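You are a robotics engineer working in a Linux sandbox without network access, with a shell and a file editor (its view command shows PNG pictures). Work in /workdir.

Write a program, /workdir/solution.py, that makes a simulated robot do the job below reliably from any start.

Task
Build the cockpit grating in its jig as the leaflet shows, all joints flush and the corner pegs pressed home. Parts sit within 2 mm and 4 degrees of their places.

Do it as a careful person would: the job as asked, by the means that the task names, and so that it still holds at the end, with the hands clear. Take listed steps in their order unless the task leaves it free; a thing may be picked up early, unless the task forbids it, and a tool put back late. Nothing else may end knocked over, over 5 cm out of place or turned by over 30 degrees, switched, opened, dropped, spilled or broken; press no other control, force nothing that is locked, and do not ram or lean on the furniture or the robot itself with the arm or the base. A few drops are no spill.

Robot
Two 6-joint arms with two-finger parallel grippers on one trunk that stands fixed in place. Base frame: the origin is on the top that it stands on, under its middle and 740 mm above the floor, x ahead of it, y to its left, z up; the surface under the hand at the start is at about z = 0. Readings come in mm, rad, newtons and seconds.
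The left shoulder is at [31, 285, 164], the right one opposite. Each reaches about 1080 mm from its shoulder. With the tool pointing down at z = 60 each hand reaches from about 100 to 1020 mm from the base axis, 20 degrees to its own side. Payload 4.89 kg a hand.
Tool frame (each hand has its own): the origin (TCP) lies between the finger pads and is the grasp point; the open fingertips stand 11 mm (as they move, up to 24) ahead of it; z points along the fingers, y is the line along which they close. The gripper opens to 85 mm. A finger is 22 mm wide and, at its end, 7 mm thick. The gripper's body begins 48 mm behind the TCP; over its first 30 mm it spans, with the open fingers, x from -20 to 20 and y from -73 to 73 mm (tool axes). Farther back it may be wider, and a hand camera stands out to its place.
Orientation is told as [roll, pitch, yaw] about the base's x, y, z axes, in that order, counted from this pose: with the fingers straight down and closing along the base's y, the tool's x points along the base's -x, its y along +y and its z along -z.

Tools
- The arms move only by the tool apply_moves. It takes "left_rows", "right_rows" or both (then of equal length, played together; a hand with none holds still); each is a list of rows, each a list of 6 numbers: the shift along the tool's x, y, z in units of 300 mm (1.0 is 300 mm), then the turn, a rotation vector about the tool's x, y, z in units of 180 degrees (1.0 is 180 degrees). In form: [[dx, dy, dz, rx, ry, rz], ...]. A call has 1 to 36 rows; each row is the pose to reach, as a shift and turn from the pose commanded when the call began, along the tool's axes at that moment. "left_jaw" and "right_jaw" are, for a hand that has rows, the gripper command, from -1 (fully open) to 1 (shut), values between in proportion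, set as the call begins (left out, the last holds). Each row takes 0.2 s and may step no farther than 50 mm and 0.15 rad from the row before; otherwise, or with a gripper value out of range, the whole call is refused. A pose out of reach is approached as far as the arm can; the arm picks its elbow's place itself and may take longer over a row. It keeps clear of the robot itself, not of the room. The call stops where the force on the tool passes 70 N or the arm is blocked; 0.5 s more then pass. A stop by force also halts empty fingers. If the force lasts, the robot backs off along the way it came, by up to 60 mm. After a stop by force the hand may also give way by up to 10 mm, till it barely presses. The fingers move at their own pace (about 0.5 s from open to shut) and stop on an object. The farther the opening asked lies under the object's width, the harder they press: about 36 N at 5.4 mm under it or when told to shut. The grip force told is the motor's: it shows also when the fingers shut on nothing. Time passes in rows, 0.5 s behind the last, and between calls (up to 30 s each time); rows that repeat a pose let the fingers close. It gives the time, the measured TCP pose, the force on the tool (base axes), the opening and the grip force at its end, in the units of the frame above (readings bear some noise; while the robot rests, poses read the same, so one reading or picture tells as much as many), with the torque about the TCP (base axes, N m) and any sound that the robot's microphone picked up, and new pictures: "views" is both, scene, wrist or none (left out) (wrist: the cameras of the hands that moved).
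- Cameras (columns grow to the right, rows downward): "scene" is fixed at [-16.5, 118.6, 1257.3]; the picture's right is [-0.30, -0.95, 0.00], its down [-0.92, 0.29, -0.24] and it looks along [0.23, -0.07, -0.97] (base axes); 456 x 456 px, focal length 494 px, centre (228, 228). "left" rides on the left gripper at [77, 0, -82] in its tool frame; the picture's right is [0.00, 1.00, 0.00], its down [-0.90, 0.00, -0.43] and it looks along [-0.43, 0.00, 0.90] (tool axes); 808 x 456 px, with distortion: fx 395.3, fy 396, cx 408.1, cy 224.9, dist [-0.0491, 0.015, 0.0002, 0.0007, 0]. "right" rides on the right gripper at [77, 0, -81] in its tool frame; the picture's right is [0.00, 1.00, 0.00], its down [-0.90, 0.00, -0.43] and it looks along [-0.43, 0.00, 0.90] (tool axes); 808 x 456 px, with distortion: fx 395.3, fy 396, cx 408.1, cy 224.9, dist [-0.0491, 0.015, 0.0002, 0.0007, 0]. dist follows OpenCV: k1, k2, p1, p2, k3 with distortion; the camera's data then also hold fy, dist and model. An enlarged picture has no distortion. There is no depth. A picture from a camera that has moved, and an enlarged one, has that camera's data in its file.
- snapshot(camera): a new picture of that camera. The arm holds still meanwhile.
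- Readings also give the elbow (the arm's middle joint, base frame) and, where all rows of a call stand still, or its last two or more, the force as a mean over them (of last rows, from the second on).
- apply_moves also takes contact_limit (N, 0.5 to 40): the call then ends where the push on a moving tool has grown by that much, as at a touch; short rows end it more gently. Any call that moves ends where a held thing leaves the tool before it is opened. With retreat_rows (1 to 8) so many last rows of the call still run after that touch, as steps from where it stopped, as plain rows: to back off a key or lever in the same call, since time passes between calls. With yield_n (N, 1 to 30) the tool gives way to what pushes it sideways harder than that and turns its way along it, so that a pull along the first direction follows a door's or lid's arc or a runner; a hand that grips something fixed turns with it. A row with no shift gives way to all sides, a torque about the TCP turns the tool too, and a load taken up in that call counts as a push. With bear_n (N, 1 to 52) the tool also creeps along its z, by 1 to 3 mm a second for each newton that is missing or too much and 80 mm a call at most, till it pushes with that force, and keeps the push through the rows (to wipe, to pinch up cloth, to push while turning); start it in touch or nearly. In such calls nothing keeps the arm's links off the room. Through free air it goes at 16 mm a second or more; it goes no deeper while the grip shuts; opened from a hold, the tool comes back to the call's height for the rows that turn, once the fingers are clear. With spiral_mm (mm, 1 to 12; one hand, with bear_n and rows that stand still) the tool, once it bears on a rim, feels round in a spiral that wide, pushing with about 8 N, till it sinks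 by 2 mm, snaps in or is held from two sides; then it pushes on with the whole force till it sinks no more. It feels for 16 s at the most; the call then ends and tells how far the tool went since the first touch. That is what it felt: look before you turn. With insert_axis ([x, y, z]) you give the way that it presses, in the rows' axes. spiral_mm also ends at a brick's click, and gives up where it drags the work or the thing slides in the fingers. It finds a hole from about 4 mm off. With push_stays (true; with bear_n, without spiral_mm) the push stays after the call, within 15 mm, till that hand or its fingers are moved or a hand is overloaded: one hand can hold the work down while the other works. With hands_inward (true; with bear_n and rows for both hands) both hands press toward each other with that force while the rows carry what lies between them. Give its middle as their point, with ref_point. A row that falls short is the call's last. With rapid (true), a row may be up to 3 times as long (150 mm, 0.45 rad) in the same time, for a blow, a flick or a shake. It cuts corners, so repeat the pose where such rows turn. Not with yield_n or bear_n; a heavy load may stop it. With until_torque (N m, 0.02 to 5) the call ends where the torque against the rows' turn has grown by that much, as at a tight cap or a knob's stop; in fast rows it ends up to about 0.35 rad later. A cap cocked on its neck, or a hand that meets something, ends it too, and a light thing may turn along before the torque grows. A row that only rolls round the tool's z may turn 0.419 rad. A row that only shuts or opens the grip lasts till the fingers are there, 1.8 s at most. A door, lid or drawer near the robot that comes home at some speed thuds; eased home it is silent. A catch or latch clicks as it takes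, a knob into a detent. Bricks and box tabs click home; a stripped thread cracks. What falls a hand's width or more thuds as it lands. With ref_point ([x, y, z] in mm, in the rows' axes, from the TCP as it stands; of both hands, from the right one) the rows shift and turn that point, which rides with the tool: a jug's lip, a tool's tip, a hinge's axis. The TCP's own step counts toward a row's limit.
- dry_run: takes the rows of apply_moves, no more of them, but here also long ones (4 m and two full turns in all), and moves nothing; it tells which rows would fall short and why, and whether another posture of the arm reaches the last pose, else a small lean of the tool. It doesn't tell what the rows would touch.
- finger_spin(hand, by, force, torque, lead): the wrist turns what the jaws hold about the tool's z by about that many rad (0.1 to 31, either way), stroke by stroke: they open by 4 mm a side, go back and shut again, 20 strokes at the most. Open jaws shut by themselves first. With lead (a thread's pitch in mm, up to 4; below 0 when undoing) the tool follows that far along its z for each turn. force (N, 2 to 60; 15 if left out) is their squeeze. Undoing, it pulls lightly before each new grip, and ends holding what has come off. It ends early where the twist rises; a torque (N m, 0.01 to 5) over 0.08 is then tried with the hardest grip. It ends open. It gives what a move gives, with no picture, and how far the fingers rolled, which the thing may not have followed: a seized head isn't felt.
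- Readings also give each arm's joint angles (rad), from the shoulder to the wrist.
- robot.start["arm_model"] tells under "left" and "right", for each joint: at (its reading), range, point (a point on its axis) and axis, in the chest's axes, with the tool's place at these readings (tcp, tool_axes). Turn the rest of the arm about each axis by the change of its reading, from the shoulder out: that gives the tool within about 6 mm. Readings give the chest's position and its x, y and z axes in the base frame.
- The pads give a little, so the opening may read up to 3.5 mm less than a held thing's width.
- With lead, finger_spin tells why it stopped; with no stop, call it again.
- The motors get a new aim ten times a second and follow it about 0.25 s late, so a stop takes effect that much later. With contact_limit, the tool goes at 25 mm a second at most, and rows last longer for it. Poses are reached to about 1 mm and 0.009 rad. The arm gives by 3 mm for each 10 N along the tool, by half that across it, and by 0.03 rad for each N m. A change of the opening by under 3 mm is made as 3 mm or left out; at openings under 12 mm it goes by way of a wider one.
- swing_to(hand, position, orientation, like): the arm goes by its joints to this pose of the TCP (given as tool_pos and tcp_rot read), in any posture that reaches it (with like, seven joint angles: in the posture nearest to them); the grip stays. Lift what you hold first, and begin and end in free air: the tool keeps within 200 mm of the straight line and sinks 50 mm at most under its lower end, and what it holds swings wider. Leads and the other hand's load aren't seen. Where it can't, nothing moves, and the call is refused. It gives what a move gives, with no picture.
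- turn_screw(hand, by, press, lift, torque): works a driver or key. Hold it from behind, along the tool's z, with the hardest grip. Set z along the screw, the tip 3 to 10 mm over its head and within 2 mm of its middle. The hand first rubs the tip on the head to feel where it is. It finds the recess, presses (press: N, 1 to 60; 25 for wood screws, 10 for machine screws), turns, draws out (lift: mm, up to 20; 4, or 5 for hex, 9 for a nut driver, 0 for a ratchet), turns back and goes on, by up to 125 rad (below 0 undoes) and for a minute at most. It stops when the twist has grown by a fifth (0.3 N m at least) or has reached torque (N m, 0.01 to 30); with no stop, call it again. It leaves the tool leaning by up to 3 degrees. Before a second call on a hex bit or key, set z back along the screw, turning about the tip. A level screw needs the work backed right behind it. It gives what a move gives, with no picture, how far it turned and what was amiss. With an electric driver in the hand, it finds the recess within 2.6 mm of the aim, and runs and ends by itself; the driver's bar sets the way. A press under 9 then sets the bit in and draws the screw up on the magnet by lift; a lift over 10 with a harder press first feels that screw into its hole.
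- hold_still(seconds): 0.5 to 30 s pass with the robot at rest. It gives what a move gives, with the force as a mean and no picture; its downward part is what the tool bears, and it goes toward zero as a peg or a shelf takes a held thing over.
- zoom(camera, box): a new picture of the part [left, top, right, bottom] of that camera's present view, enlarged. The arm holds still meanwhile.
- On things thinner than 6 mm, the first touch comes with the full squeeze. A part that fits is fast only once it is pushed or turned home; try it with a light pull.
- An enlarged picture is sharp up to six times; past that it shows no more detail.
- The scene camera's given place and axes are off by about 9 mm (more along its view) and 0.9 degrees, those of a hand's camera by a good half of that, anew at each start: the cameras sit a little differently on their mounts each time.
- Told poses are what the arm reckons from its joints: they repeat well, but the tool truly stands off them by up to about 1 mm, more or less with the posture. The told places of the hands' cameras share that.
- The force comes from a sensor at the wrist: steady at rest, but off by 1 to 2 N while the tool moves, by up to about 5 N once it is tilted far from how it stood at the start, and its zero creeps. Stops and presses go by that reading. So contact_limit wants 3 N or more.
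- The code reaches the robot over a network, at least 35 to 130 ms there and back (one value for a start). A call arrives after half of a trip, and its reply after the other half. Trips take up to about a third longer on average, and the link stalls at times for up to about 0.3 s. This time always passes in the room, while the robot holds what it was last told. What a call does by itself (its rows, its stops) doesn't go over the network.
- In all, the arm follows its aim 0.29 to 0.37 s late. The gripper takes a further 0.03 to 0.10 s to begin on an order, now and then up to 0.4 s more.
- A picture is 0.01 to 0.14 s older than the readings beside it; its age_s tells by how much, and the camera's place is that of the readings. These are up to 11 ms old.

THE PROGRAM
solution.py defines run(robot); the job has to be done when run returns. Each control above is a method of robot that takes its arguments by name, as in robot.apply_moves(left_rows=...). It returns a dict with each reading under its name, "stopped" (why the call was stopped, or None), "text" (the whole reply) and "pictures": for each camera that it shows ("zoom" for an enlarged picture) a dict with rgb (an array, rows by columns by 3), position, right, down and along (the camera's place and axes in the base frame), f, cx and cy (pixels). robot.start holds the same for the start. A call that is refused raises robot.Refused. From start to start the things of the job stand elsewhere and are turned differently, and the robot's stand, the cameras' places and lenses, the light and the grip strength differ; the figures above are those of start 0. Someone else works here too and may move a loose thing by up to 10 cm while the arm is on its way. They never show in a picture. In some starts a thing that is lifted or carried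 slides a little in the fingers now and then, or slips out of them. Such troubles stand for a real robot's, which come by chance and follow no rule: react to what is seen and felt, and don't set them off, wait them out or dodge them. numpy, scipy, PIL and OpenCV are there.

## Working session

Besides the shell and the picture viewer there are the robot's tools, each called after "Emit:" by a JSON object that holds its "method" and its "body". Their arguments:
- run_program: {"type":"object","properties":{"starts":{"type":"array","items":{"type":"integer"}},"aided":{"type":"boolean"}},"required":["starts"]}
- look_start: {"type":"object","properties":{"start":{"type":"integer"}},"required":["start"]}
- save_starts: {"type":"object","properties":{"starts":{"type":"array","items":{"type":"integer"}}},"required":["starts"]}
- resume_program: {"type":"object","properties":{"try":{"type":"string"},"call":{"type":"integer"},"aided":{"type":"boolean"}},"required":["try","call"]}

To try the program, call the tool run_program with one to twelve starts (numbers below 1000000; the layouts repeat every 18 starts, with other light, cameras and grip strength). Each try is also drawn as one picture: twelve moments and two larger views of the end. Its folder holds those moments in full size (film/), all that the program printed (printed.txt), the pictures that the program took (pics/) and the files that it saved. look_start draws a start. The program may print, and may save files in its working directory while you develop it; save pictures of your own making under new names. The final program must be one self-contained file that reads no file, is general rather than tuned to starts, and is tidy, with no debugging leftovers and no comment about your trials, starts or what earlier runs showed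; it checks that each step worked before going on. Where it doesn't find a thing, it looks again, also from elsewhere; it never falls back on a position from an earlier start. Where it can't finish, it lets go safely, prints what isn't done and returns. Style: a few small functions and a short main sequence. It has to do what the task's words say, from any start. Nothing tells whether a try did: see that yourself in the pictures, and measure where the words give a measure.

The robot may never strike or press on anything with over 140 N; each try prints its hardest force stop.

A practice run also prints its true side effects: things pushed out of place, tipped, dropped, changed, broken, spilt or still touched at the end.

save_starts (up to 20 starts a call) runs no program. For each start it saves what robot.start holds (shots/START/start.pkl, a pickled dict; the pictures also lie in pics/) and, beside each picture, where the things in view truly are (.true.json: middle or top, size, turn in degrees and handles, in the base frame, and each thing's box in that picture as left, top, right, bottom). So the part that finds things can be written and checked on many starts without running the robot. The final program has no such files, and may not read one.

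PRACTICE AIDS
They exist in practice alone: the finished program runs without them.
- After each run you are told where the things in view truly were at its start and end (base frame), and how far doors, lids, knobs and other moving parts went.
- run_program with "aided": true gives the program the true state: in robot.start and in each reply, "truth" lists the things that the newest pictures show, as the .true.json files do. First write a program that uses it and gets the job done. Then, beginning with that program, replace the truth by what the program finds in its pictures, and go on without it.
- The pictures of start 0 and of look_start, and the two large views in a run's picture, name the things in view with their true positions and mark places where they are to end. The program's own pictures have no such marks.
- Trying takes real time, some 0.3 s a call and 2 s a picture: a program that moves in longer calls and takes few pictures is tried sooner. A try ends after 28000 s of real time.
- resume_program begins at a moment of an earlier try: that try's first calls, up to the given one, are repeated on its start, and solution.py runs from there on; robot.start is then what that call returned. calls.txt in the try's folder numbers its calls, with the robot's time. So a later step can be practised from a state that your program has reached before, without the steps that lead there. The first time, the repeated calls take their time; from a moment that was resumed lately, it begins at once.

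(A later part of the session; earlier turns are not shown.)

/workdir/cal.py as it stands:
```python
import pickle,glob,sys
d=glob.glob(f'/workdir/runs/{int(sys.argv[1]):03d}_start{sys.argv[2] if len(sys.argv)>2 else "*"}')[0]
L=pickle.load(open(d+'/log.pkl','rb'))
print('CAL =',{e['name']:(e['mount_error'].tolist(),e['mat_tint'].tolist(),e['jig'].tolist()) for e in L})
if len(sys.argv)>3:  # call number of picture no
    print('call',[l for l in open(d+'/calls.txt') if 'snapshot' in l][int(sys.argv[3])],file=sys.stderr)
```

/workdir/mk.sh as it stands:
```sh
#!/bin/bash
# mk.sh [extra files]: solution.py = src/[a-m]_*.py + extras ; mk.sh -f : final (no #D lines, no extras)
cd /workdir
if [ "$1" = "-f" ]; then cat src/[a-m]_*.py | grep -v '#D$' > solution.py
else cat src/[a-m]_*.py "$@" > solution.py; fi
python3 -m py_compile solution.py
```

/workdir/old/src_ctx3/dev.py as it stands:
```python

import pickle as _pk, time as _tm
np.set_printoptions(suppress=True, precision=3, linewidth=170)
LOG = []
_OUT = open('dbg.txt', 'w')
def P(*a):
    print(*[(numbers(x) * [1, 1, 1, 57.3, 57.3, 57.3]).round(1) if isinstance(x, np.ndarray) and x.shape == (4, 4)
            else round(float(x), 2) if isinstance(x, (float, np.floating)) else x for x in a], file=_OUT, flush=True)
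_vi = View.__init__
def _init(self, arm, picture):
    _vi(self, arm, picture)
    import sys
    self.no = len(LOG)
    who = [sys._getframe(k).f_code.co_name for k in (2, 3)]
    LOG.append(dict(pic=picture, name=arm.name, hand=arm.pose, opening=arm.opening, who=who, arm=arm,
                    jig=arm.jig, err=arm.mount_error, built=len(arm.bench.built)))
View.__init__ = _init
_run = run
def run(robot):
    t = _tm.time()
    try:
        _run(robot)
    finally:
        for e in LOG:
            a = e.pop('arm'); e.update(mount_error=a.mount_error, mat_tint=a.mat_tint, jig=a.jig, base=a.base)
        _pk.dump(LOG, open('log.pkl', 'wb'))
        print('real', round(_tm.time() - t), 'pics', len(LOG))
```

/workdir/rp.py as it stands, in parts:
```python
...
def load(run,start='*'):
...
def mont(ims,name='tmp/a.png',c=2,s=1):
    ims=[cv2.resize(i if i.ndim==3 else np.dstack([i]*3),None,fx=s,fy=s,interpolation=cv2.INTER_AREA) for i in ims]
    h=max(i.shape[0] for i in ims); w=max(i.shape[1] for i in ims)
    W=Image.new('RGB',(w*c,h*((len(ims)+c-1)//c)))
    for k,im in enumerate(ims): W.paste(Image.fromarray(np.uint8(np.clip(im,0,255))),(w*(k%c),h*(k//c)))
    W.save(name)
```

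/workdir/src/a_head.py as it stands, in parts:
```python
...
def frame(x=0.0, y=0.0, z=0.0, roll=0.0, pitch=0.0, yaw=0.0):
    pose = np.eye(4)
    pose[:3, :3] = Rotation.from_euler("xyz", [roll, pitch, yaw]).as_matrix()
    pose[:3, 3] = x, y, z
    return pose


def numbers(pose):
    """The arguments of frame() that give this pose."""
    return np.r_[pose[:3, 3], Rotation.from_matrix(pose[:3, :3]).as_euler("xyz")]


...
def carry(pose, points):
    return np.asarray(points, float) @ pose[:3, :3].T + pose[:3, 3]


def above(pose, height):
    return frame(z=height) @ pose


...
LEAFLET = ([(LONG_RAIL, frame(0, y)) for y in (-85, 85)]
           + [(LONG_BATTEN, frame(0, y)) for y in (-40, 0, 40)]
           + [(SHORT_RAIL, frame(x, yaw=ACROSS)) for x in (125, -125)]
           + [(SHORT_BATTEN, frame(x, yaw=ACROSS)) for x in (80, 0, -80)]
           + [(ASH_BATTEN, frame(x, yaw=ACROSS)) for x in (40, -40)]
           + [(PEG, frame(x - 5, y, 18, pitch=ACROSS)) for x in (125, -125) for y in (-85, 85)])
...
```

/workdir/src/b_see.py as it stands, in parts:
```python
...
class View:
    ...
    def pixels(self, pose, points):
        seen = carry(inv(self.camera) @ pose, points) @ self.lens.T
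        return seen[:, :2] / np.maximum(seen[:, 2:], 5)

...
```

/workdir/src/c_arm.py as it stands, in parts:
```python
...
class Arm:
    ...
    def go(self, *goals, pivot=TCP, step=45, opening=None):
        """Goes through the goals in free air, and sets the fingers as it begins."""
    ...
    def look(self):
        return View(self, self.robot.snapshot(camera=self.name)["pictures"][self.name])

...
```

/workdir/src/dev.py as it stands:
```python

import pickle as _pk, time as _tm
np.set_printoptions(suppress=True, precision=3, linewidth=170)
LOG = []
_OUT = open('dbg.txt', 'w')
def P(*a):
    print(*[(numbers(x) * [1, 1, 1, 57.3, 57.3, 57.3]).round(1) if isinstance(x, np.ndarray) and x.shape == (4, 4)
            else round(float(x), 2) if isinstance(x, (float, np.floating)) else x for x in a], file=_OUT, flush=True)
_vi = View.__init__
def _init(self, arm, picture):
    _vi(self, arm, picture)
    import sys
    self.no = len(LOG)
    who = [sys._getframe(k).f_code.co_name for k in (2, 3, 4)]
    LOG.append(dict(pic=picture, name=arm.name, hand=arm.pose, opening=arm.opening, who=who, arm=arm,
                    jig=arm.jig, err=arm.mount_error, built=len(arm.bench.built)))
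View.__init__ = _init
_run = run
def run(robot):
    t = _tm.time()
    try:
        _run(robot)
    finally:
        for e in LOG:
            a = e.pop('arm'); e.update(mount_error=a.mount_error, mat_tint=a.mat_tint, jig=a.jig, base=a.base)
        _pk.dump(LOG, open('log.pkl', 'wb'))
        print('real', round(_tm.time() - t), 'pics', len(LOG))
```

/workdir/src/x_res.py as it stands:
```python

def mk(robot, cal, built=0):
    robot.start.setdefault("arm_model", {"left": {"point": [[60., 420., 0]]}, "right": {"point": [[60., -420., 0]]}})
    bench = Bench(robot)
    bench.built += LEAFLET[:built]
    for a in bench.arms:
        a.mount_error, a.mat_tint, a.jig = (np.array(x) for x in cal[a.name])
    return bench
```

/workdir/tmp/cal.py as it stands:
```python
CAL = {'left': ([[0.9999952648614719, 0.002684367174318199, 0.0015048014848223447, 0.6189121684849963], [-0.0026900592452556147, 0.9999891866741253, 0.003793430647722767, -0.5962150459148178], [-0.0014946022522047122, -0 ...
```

```bash
cd /workdir && echo "--11"; sed -n '/^corner peg \[120.  85/,$p' runs/033_start11/dbg.txt | sed 's/row [0-9, ]*(//; s/; short by.*//' | cut -c1-130 | grep -v -E "hover|sunk|grip" | uniq -c | head -24; echo "--12"; sed -n '/^corner peg/,$p' runs/033_start12/dbg.txt | sed 's/row [0-9, ]*(//; s/; short by.*//' | cut -c1-130 | grep -v -E "hover|grip|inhand|above|stuck|press|bear" | uniq -c | head -40; echo "--5"; tail -4 runs/033_start5/dbg.txt | cut -c1-150
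```

```text
--11
      1 corner peg [120.  85.]
      1  hints corner peg [ 532. -129.] [540.   7.] [ 272. -376.] [688. 705.] [686. 641.]
      1  examine 76 0 [ 531.8 -129.3   -0.1   -0.4   -2.4  -23.5] 0.88 True
      1  spare [np.int64(-485), np.int64(215)]
      1  plan right [ 531.6 -129.2    0.     0.     0.   -23.5] [0. 0. 0.] doubt 0.0 slot [ 395.5 -434.9   24.8    0.     0.     0. ]
      1  examine 87 0 [ 395.  -435.1   -0.6    0.5   -0.4   -0.2] 0.89 True
      1   dry right : row 4: the arm would meet the robot's body
      1   dry right : row 17: joint 3 at its end (1 is at the shoulder)
      1   dry right : row 18: the arm would meet the other arm
      2   dry left  row 15: joint 3 at its end (1 is at the shoulder)
      1   dry left  row 12: joint 3 at its end (1 is at the shoulder)
      1  spare [np.int64(-545), np.int64(210)]
      1  plan right [ 395.  -435.1    0.     0.     0.    -0.2] [0. 0. 0.] doubt 0.0 slot [ 395.5 -494.9   24.8    0.     0.     0. ]
      1  examine 98 0 [ 393.3 -495.2   -0.6    0.4   -0.1   -0.1] 0.89 True
      1   dry right : row 4: the arm would meet the robot's body
      1   dry right : row 17: joint 3 at its end (1 is at the shoulder)
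      1   dry right : row 18: the arm would meet the other arm
      2   dry left  row 12: joint 3 at its end (1 is at the shoulder)
      1  spare [np.int64(-485), np.int64(210)]
      1  plan right [ 393.3 -495.3    0.     0.     0.    -0.1] [0. 0. 0.] doubt 0.0 slot [ 395.5 -434.9   24.8    0.     0.     0. ]
      1  examine 109 0 [ 394.3 -435.3   -0.9    0.4    0.5   -0.7] 0.89 True
      1   dry right : row 4: the arm would meet the robot's body
      1   dry right : row 17: joint 3 at its end (1 is at the shoulder)
      1   dry right : row 18: the arm would meet the other arm
--12
      1 corner peg [120. -85.]
      1  hints corner peg [485. -67.] [480. 112.] [ 209. -444.] [558. 276.] [467. -10.] [584. 128.]
      1  examine 69 0 [484.  -66.9  -0.2  -0.1   1.7  39.9] 0.86 True
      1  spare [np.int64(-430), np.int64(215)]
      1  plan right [484.1 -66.8   0.    0.    0.   39.9] [0. 0. 0.] doubt 0.0 slot [ 344.8 -379.7   24.8    0.     0.     0. ]
      1  sunk [ 0.2 -0.  -0.4 -0.1  0.   0. ]
      1  examine 80 0 [ 344.  -381.9    0.8   -0.     0.     0. ] 0.89 True
      1   dry right : row 4: the arm would meet the robot's body
      1   dry right : row 17: joint 3 at its end (1 is at the shoulder)
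      1  plan right [ 344.  -381.9    0.     0.     0.  -180. ] [-16.7  -0.4   0. ] doubt 0.0 slot [418.4 193.   49.6  -0.   68.2 120. ]
      1  sunk [ 0.5  0.3  0.2  0.2 -0.1 -0.1]
      1 corner peg [120.  85.]
      1  hints corner peg [ 208. -444.] [480. 112.] [484. -69.] [467. -11.] [558. 260.] [639. 711.]
      1  examine 84 0 [ 207.6 -444.5    0.4    1.     1.8   61. ] 0.85 True
      2   dry right : row 3: the arm would meet the robot's body
      1   dry left  row 11: the arm would meet the robot's body
      1  plan left [ 207.8 -444.4    0.     0.     0.  -119. ] [-16.7  -0.4   0. ] doubt 0.0 slot [ 248.9  156.2   49.7    0.    68.2 -120
      1  sunk [-0.   0.2 -0.5  0.   0.   0.2]
      1 corner peg [-130.  -85.]
      1  hints corner peg [480. 112.] [484. -69.] [467. -11.] [558. 260.] [639. 711.]
      1   dry left  row 3: joint 3 at its end (1 is at the shoulder)
      1  examine 88 0 [446.1 -24.9  11.9   0.5  -0.9 -88.5] 0.71 True
      1  plan left [446.  -24.9  11.9   0.   -0.9 -88.5] [-16.7  -0.4   0. ] doubt 0.0 slot [429.6 -97.   49.7  -0.   68.2 -90. ]
      1  sunk [  0.3  -0.7 -22.5  -0.   -0.1  -0.1]
      1 TROUBLE the fingers find no room beside it 91 ['time: 1205.5', 'time: 1128.5']
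      1  examine 91 0 [467.7 -11.8   0.8   0.4  -2.2 -81.5] 0.78 True
      1  spare [np.int64(-430), np.int64(210)]
      1 TROUBLE neither arm reaches it 101 ['time: 1265.0', 'time: 1284.5']
      1  examine 101 0 [467.4 -11.7   0.7  -0.2  -2.8 -80.9] 0.76 True
      1  spare [np.int64(-495), np.int64(210)]
      1 TROUBLE neither arm reaches it 111 ['time: 1325.4', 'time: 1343.0']
      1  examine 111 0 [467.3 -11.7   0.6   0.   -2.4 -80.7] 0.77 True
      1  spare [np.int64(-430), np.int64(215)]
      1 TROUBLE neither arm reaches it 121 ['time: 1386.2', 'time: 1404.7']
      1  examine 121 0 [467.4 -11.7   0.6  -0.3  -2.  -81.2] 0.77 True
      1  spare [np.int64(-430), np.int64(210)]
      1 TROUBLE neither arm reaches it 131 ['time: 1446.5', 'time: 1464.6']
      1  examine 131 0 [467.2 -11.6  -0.1   0.   -1.8 -81.1] 0.77 True
      1  spare [np.int64(-495), np.int64(210)]
      1 TROUBLE neither arm reaches it 141 ['time: 1505.8', 'time: 1523.4']
--5
 grip 27.9 [ 0.9 -0.9  0.1]
 held [386.5 166.2  93.    0.    0.3  72.4] [364.6 275.4  92.4   0.    0.   -0. ] ['left_joint angles: [0.328, -0.019, 0.0, 2.293, 2.276, 1.566, 1.592
TROUBLE the left arm was held up: stopped in row 9 (left hand): the held thing left the tool; the commanded pose is now the measured one 40 ['time: 43
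 examine 40 0 [370.4 181.3  30.6 -26.3  -0.  -90.1] 0.76 True
```

```bash
cd /workdir && sed -n '/^corner peg/,$p' runs/033_start8/dbg.txt | grep -v -E " dry | held \[" | cut -c1-120 | head -29 | grep -v -E "hover|inhand|above|stuck|press|bear"; sed -n '/^corner peg \[-130.   85/,$p' runs/033_start8/dbg.txt | grep -v -E " dry | held \[" | cut -c1-120 | tail -n +12 | head -9;  python3 - <<'E'
from rp import *
V=load(33,8); W=load(33,12); U=load(33,5)
def crop(v,p,r=(150,100),s=1.33):
    u=v.pixels(np.eye(4),[p])[0].astype(int); u=np.clip(u,r,np.array([808,456])-r)
    return cv2.resize(v.rgb[u[1]-r[1]:u[1]+r[1],u[0]-r[0]:u[0]+r[0]],(400,266))
mont([cv2.resize(V[85].rgb,(400,226)),cv2.resize(V[87].rgb,(400,226)),crop(W[88],(446,-25,17),(60,40)),crop(W[89],(446,-25,17),(60,40)),crop(U[40],(370,181,41)),crop(U[41],(370,181,41))],c=3)
E
```

```text
corner peg [120. -85.]
 hints corner peg [ 292. -451.] [ 527. -103.] [ 622. -135.] [ 236. -283.] [556. 134.] [ 653. -539.]
 examine 64 0 [ 291.7 -452.     1.    -0.1   -3.7  -83.4] 0.88 True
 plan left [ 291.7 -451.6    0.     0.     0.   -83.4] [-16.7  -0.4   0. ] doubt 0.0 slot [430.  201.8  49.8  -0.   68.2
 sunk [-0.4 -0.1  0.2 -0.   0.1 -0.2]
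 grip 10.1 [-0.8 -1.2  2.6]
TROUBLE the left arm was held up: out of reach 67 ['time: 923.7\n', 'time: 897.2\n']
 examine 67 0 [ 292.7 -452.5    0.8    0.2   -3.8  -83.2] 0.88 True
 plan left [ 292.7 -452.2    0.     0.     0.   -83.2] [-16.7  -0.4   0. ] doubt 3.0 slot [430.  201.8  49.8  -0.   68.2
 sunk [-0.5 -0.3 -0.5 -0.   0.2 -0.1]
 grip 10.1 [-0.6 -1.6  1.7]
TROUBLE the left arm was held up: out of reach 70 ['time: 992.2\n', 'time: 967.6\n']
 examine 70 0 [ 294.2 -454.3    0.5    0.1   -3.5  -82.2] 0.87 True
 spare [np.int64(-440), np.int64(210)]
 plan right [ 294.2 -454.     0.     0.     0.    97.8] [-0.   0.4 -1.6] doubt 0.0 slot [ 345.1 -341.8   27.2    0.    2
 sunk [ 0.1  0.1  0.3 -0.1 -0.2 -0.2]
 grip 31.9 [-0.4  0.8  0. ]
 examine 81 0 [ 345.6 -342.3   -0.4    0.5    0.6    0.2] 0.89 True
 plan left [ 345.6 -342.3    0.     0.     0.     0.2] [-16.7  -0.4   0. ] doubt 0.0 slot [430.  201.8  49.8  -0.   68.2
 sunk [-0.   0.7 -0.5  0.1 -0.3  0. ]
 grip 10.1 [-0.7 -1.   0.9]
 stuck [0.256 0.178 5.811] [ 1.  -2.  14.8]
 press -5.99
TROUBLE proud -5.99
 nothing at [ 259.7  -30.4   37.5  144.9   89.6 -125.2] 102
 nothing at [ 259.7  -30.4   37.5  144.9   89.6 -125.2] 103
 hints corner peg [557.  37.] [681. 772.]
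 examine 104 0 [591.6  38.8  17.5  -0.5  -3.4   9.8] 0.55 True
 examine 106 0 [568.4 173.9  35.9   0.1   6.1 -15.2] 0.56 True
 hints corner peg [540. 283.] [588. 145.] [ 572. -657.] [590. 172.] [637. 849.] [627. 585.]
```

View /workdir/tmp/a.png

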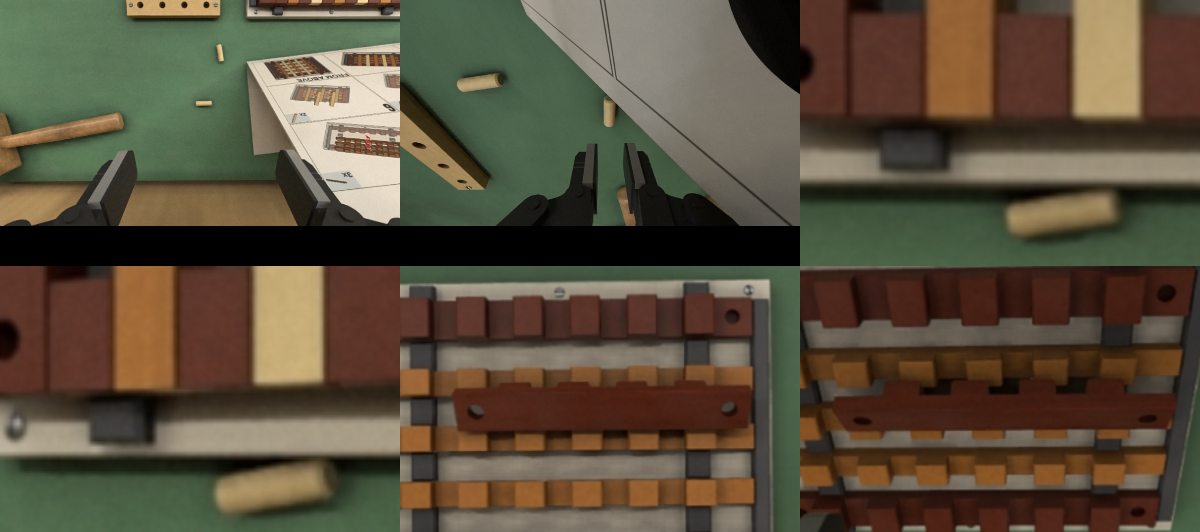

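```bash
cd /workdir && sed -n '/^corner peg \[-130.   85/,$p' runs/033_start8/dbg.txt | cut -c1-150 | sed -n '4,14p'; grep -h -E "stuck" runs/03[03]_start*/dbg.txt | sed 's/[][]//g' | awk '{printf "%.1f/%.0f ", $4, $7}'; echo; grep -h -A1 -E "stuck" runs/03[03]_start*/dbg.txt | grep press | awk '{printf "%s ", $2}'; echo; python3 cal.py 33 8 101 >/dev/null;  python3 - <<'E'
from rp import *
V=load(33,8)
mont([V[k].rgb[100:456,204:604] for k in (95,101)]+[cv2.resize(V[102].rgb,(631,356))],c=3)
E
```

```text
 nothing at [ 237.6 -282.9    0.     0.     0.    30. ] 97
 examine 98 0 [ 523.7 -103.8    0.5    0.4    0.4    9.8] 0.88 True
 plan right [ 523.7 -103.8    0.     0.     0.     9.8] [-16.7  -0.4   0. ] doubt 0.0 slot [260.7  -3.   49.7   0.   68.2  90. ]
 hover [ 1.9  0.7 -1.5  0.   0.   0.1] 0.86 True 100
 sunk [-0.1  0.  -0.6  0.1 -0.1  0.2]
 grip 10.1 [-0.8 -0.2  0.7]
 inhand [-1.3 -1.2  0.4  0.  -0.4 -0.1] 0.7 False 14 101
 above [-0.144 -0.222 20.611]
 stuck [0.256 0.178 5.811] [ 1.  -2.  14.8]
 press -5.99
TROUBLE proud -5.99
4.3/12 5.6/11 6.3/12 5.6/12 6.0/10 4.8/12 15.4/13 15.5/6 16.4/13 15.7/6 17.0/11 16.7/8 16.6/11 16.3/6 15.0/11 13.5/6 12.6/13 12.3/7 23.0/11 15.8/10 18.9/13 16.2/7 15.8/13 15.6/7 15.9/12 15.5/8 16.7/10 15.8/10 15.9/11 15.9/9 21.8/13 20.2/1 17.8/11 17.6/6 21.5/13 21.7/9 20.9/11 21.1/7 6.5/9 7.5/8 3.1/14 3.6/12 3.2/13 5.6/11 5.2/16 5.7/12 5.6/14 5.7/12 2.6/14 4.8/12 0.7/9 4.3/12 4.3/12 5.8/15 3.6/11 4.4/10 4.6/12 4.4/11 
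3.86 5.66 5.75 4.88 5.98 5.95 6.35 4.18 4.68 6.96 5.86 5.51 7.31 5.85 4.42 4.82 4.83 3.93 4.41 -5.99 6.39 5.5 6.4 call 792 1477.1 s snapshot
```

View /workdir/tmp/a.png

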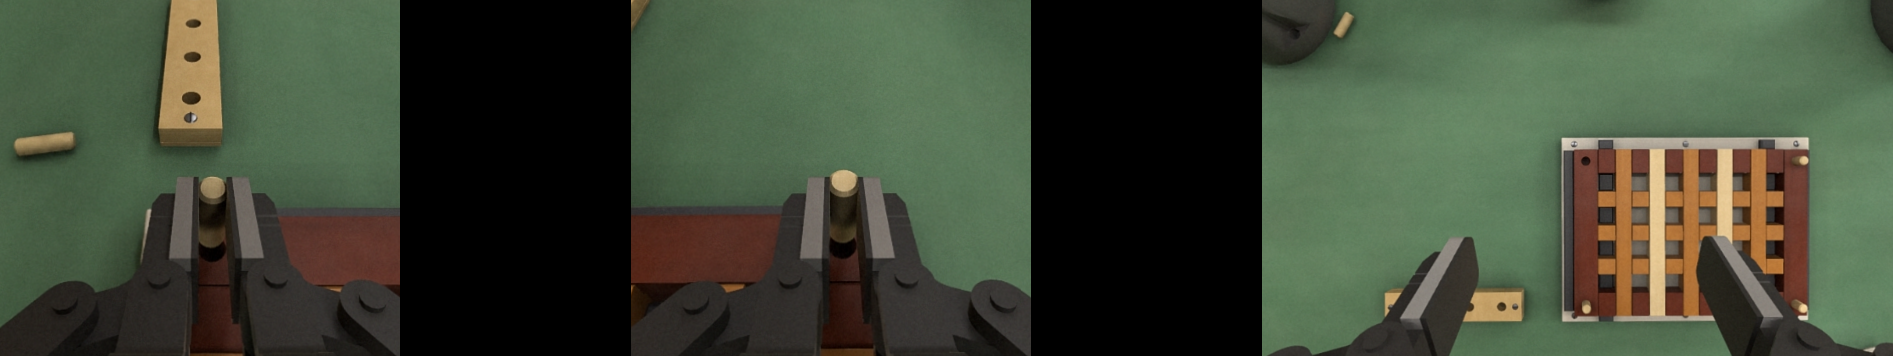

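```bash
cd /workdir && sed -n '792,801p' runs/033_start8/calls.txt; cat > tmp/x.py <<'E'
def run(robot):
    robot.start.update(robot.hold_still(seconds=0.5)) if 'left_tool_pos' not in robot.start else None
    bench = mk(robot, CAL, 15)
    R = bench.arms[1]
    P(R.pose, R.opening, R.force, robot.start['text'][-200:])
    R.look()
    R.go(opening=18); P(R.pose, R.opening, R.force); R.look()
    R.go(above(R.aim, 45)); P(R.pose, R.opening, R.force); R.look()
    top = frame(*carry(R.jig @ LEAFLET[15][1], [-16,0,5]) + [0,0,24.1], yaw=numbers(R.aim)[5])
    R.go(above(top, 22), opening=0); P(R.pose, R.opening, R.force, R.text[-100:]); R.look()
E
python3 cal.py 33 8 > tmp/cal.py; ./mk.sh src/x_res.py tmp/cal.py tmp/x.py src/dev.py
```

```text
792 1477.1 s snapshot
793 1478.5 s apply_moves
794 1479.8 s apply_moves
795 1481.2 s apply_moves
796 1482.5 s apply_moves
797 1485.2 s apply_moves
798 1487.9 s apply_moves
799 1490.3 s apply_moves
800 1491.8 s apply_moves
801 1493.1 s apply_moves
```

Emit:
{"method": "resume_program", "body": {"try": "runs/033_start8", "call": 798}}

```text
start 8: the program ran to its end; ended at 1497 s after 8 calls; force stops 0; side effects: none; picture: runs/034_start8/film.png
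truly, at the start (base frame, mm): long frame rail middle [309.0, 339.0, 10.0], turned -4.0 degrees; long frame rail middle [313.0, 430.0, 10.0], turned 1.0 degrees; long batten middle [103.0, 139.0, 10.0], turned 86.0 degrees; long batten middle [320.0, 471.0, 10.0], turned 0.0 degrees; long batten middle [394.0, 539.0, 10.0], turned -14.0 degrees; short frame rail middle [195.0, 55.0, 10.0], turned -84.0 degrees; short frame rail middle [235.0, -86.0, 10.0], turned -1.0 degrees; short batten middle [295.0, -150.0, 10.0], turned -2.0 degrees; ash batten middle [295.0, -193.0, 10.0], turned 1.0 degrees; short batten middle [285.0, -240.0, 10.0], turned 1.0 degrees; ash batten middle [58.0, -198.0, 10.0], turned 81.0 degrees; short batten middle [279.0, -366.0, 10.0], turned 6.0 degrees; corner peg middle [621.0, -134.0, 5.0], turned -13.0 degrees; corner peg middle [237.0, -282.0, 5.0], turned 121.0 degrees; corner peg middle [291.0, -451.0, 5.0], turned -178.0 degrees; corner peg middle [523.0, -103.0, 5.0], turned 101.0 degrees
truly, at the end (base frame, mm): long frame rail middle [430.0, 100.0, 25.0], turned -90.0 degrees; long frame rail middle [260.0, 100.0, 25.0], turned -90.0 degrees; long batten middle [385.0, 100.0, 25.0], turned 90.0 degrees; long batten middle [305.0, 100.0, 25.0], turned -90.0 degrees; long batten middle [345.0, 100.0, 25.0], turned -90.0 degrees; short frame rail middle [345.0, -25.0, 25.0], turned 0.0 degrees; short frame rail middle [345.0, 225.0, 25.0], turned 0.0 degrees; short batten middle [345.0, 100.0, 25.0], turned 0.0 degrees; ash batten middle [345.0, 140.0, 25.0], turned 0.0 degrees; short batten middle [345.0, 20.0, 25.0], turned 0.0 degrees; ash batten middle [345.0, 60.0, 25.0], turned -180.0 degrees; short batten middle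 [345.0, 180.0, 25.0], turned 0.0 degrees; corner peg middle [430.0, -25.0, 33.0], turned 87.0 degrees; corner peg middle [241.0, -92.0, 5.0], turned -96.0 degrees; leaflet middle [636.0, 171.0, 133.0], turned -78.0 degrees
real 6 pics 4
```

```bash
cd /workdir && cut -c1-330 runs/034_start8/dbg.txt; python3 - <<'E'
from rp import *
V=load(34,8)
mont([v.rgb[156:456,254:554] for v in V],c=4)
E
```

```text
[259.5  -2.5  54.2   0.7  68.6  90.5] 10.1 [ 1.  -2.  14.8] elbow: [198.9, -151.9, 464.3]
right joints allow a turn about the tool's z of: [3.142, -2.793]
chest position: [0.1, -0.0, 163.9]
chest axes: [[1.0, 0.0, 0.0001], [0.0, 1.0, 0.0], [-0.0001, 0.0, 1.0]]
[259.5  -2.4  54.3   0.6  68.7  90.4] 18.5 [ 0.9 -0.2 -0.5]
[259.6  -1.9  99.5   0.6  68.6  90.5] 18.8 [ 1.7 -0.4 -1.2]
[260.8 -25.4  95.8  -0.1   0.1  90.3] 0.0 [-0.4  0.3 -0.2] ]
chest position: [0.1, -0.0, 163.9]
chest axes: [[1.0, 0.0, 0.0], [0.0, 1.0, 0.0], [0.0, 0.0, 1.0]]
```

View /workdir/tmp/a.png

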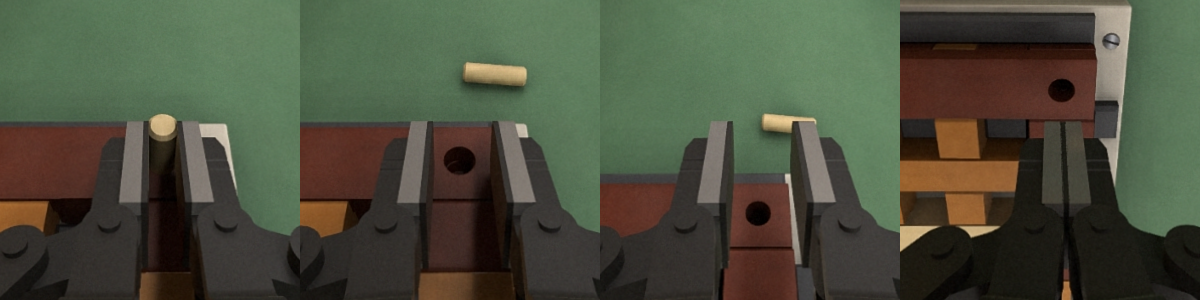

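```bash
cd /workdir && wc -l src/*.py && cat mk.sh sm.sh && cat src/a_head.py
```

```text
  121 src/a_head.py
  243 src/b_see.py
  152 src/c_arm.py
  168 src/d_set.py
   27 src/dev.py
  148 src/e_plan.py
  105 src/f_take.py
  145 src/g_job.py
    8 src/x_res.py
 1117 total
#!/bin/bash
# mk.sh [extra files]: solution.py = src/[a-m]_*.py + extras ; mk.sh -f : final (no #D lines, no extras)
cd /workdir
if [ "$1" = "-f" ]; then cat src/[a-m]_*.py | grep -v '#D$' > solution.py
else cat src/[a-m]_*.py "$@" > solution.py; fi
python3 -m py_compile solution.py
#!/bin/bash
# sm.sh RUN : summary of each start's dbg
for d in /workdir/runs/$(printf %03d $1)_start*; do echo "== ${d##*/} $(grep -h '^cal left' $d/dbg.txt | sed 's/.*\] \[/[/' | cut -c1-18) $(tail -2 $d/printed.txt | head -1 | cut -c1-110)"
awk '/^(long|short|ash|corner)/{part=$1" "$2; n++} /TROUBLE|spare|meet/{print "  #" n, part, substr($0,1,100)}' $d/dbg.txt | sed 's/ \[.time.*//' | cut -c1-125; done
"""Builds the cockpit grating in its jig.

Poses are 4 x 4 matrices in mm. A hand's frame has its origin at the TCP, z up the fingers and
x away from the camera. A part's frame has its origin under its middle and x along it. The jig's
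frame lies on the middle of its plate, with x along the long parts.
"""
from collections import namedtuple
from contextlib import suppress
from itertools import chain

import cv2
import numpy as np
from numpy.linalg import inv, norm
from scipy.optimize import least_squares
from scipy.spatial.transform import Rotation


class Trouble(Exception):
    """A step did not work, but may the next time."""


class Failure(Exception):
    """The job can't be finished."""


# ---------------------------------------------------------------- geometry

def frame(x=0.0, y=0.0, z=0.0, roll=0.0, pitch=0.0, yaw=0.0):
    pose = np.eye(4)
    pose[:3, :3] = Rotation.from_euler("xyz", [roll, pitch, yaw]).as_matrix()
    pose[:3, 3] = x, y, z
    return pose


def numbers(pose):
    """The arguments of frame() that give this pose."""
    return np.r_[pose[:3, 3], Rotation.from_matrix(pose[:3, :3]).as_euler("xyz")]


FLIP = frame(yaw=np.pi)


def carry(pose, points):
    return np.asarray(points, float) @ pose[:3, :3].T + pose[:3, 3]


def above(pose, height):
    return frame(z=height) @ pose


def apart(one, other):
    """The distance between two poses, seen from above."""
    return norm((one - other)[:2, 3])


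def box(x, y, length, width, low, high, chamfer=0.0):
    """The corners of a box whose top edges are chamfered."""
    return np.array([(x + a * (length / 2 - c), y + b * (width / 2 - c), z)
                     for z, c in ((low, 0), (high - chamfer, 0), (high, chamfer))
                     for a in (-1, 1) for b in (-1, 1)], float)


def long_shape(width):
    teeth = [box(x, 0, 21.4, width, 10, 20, 0.8) for x in range(-100, 101, 40)]
    return [box(0, 0, 278, width, 0, 10)] + teeth


def short_shape(width):
    teeth = [box(x, 0, 21.4, width, 0, 10) for x in range(-60, 61, 40)]
    return [box(0, 0, 198, width, 10, 20)] + teeth


def peg_shape():
    turn = np.linspace(0, 2 * np.pi, 24, endpoint=False)
    return [np.array([(x, r * np.cos(a), 5 + r * np.sin(a))
                      for x, r in ((-16, 4), (-15, 5), (15, 5), (16, 4)) for a in turn])]


# ---------------------------------------------------------------- the kit

Kind = namedtuple("Kind", "name colour length width height shape roll", defaults=[0])
LONG_RAIL = Kind("long frame rail", "mahogany", 278, 28, 20, long_shape(28))
LONG_BATTEN = Kind("long batten", "teak", 278, 18, 20, long_shape(18))
SHORT_RAIL = Kind("short frame rail", "mahogany", 198, 28, 20, short_shape(28))
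SHORT_BATTEN = Kind("short batten", "teak", 198, 18, 20, short_shape(18))
ASH_BATTEN = Kind("ash batten", "ash", 198, 18, 20, short_shape(18))
PEG = Kind("corner peg", "ash", 32, 10, 10, peg_shape())

PLATE_TOP, GRATING_TOP = 15.0, 35.0
JIG = Kind("jig", "white", 309, 229, 2 * PLATE_TOP,
           [box(a * 100, b * y, 18, size, 0, 6.7, 1.5) for a in (-1, 1) for b in (-1, 1)
            for y, size in ((20, 21.25), (60, 21.25), (105.6, 12.4))]
           + [box(a * 145.6, 0, 12.4, 198, 0, 7, 2) for a in (-1, 1)])

# log(red / green) and log(green / blue), counted from those of the mat
COLOURS = {"mat": (0.0, 0.0), "white": (0.32, -0.20), "ash": (0.41, 0.04),
           "teak": (0.69, 0.37), "mahogany": (0.86, -0.05)}


ACROSS = np.pi / 2
LEAFLET = ([(LONG_RAIL, frame(0, y)) for y in (-85, 85)]
           + [(LONG_BATTEN, frame(0, y)) for y in (-40, 0, 40)]
           + [(SHORT_RAIL, frame(x, yaw=ACROSS)) for x in (125, -125)]
           + [(SHORT_BATTEN, frame(x, yaw=ACROSS)) for x in (80, 0, -80)]
           + [(ASH_BATTEN, frame(x, yaw=ACROSS)) for x in (40, -40)]
           + [(PEG, frame(x - 5, y, 18, pitch=ACROSS)) for x in (125, -125) for y in (-85, 85)])


def rolled(kind, quarters):
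    """A kind as it lies after so many quarter turns about its length."""
    if quarters % 4 == 0:
        return kind
    width, height = (kind.height, kind.width) if quarters % 2 else (kind.width, kind.height)
    turn = frame(z=height / 2, roll=quarters * np.pi / 2) @ frame(z=-kind.height / 2)
    return kind._replace(width=width, height=height, roll=(kind.roll + quarters) % 4,
                         shape=[carry(turn, corners) for corners in kind.shape])


def heights(kind, pose):
    """The heights of all corners of a part."""
    return carry(pose, np.concatenate(kind.shape))[:, 2]
```

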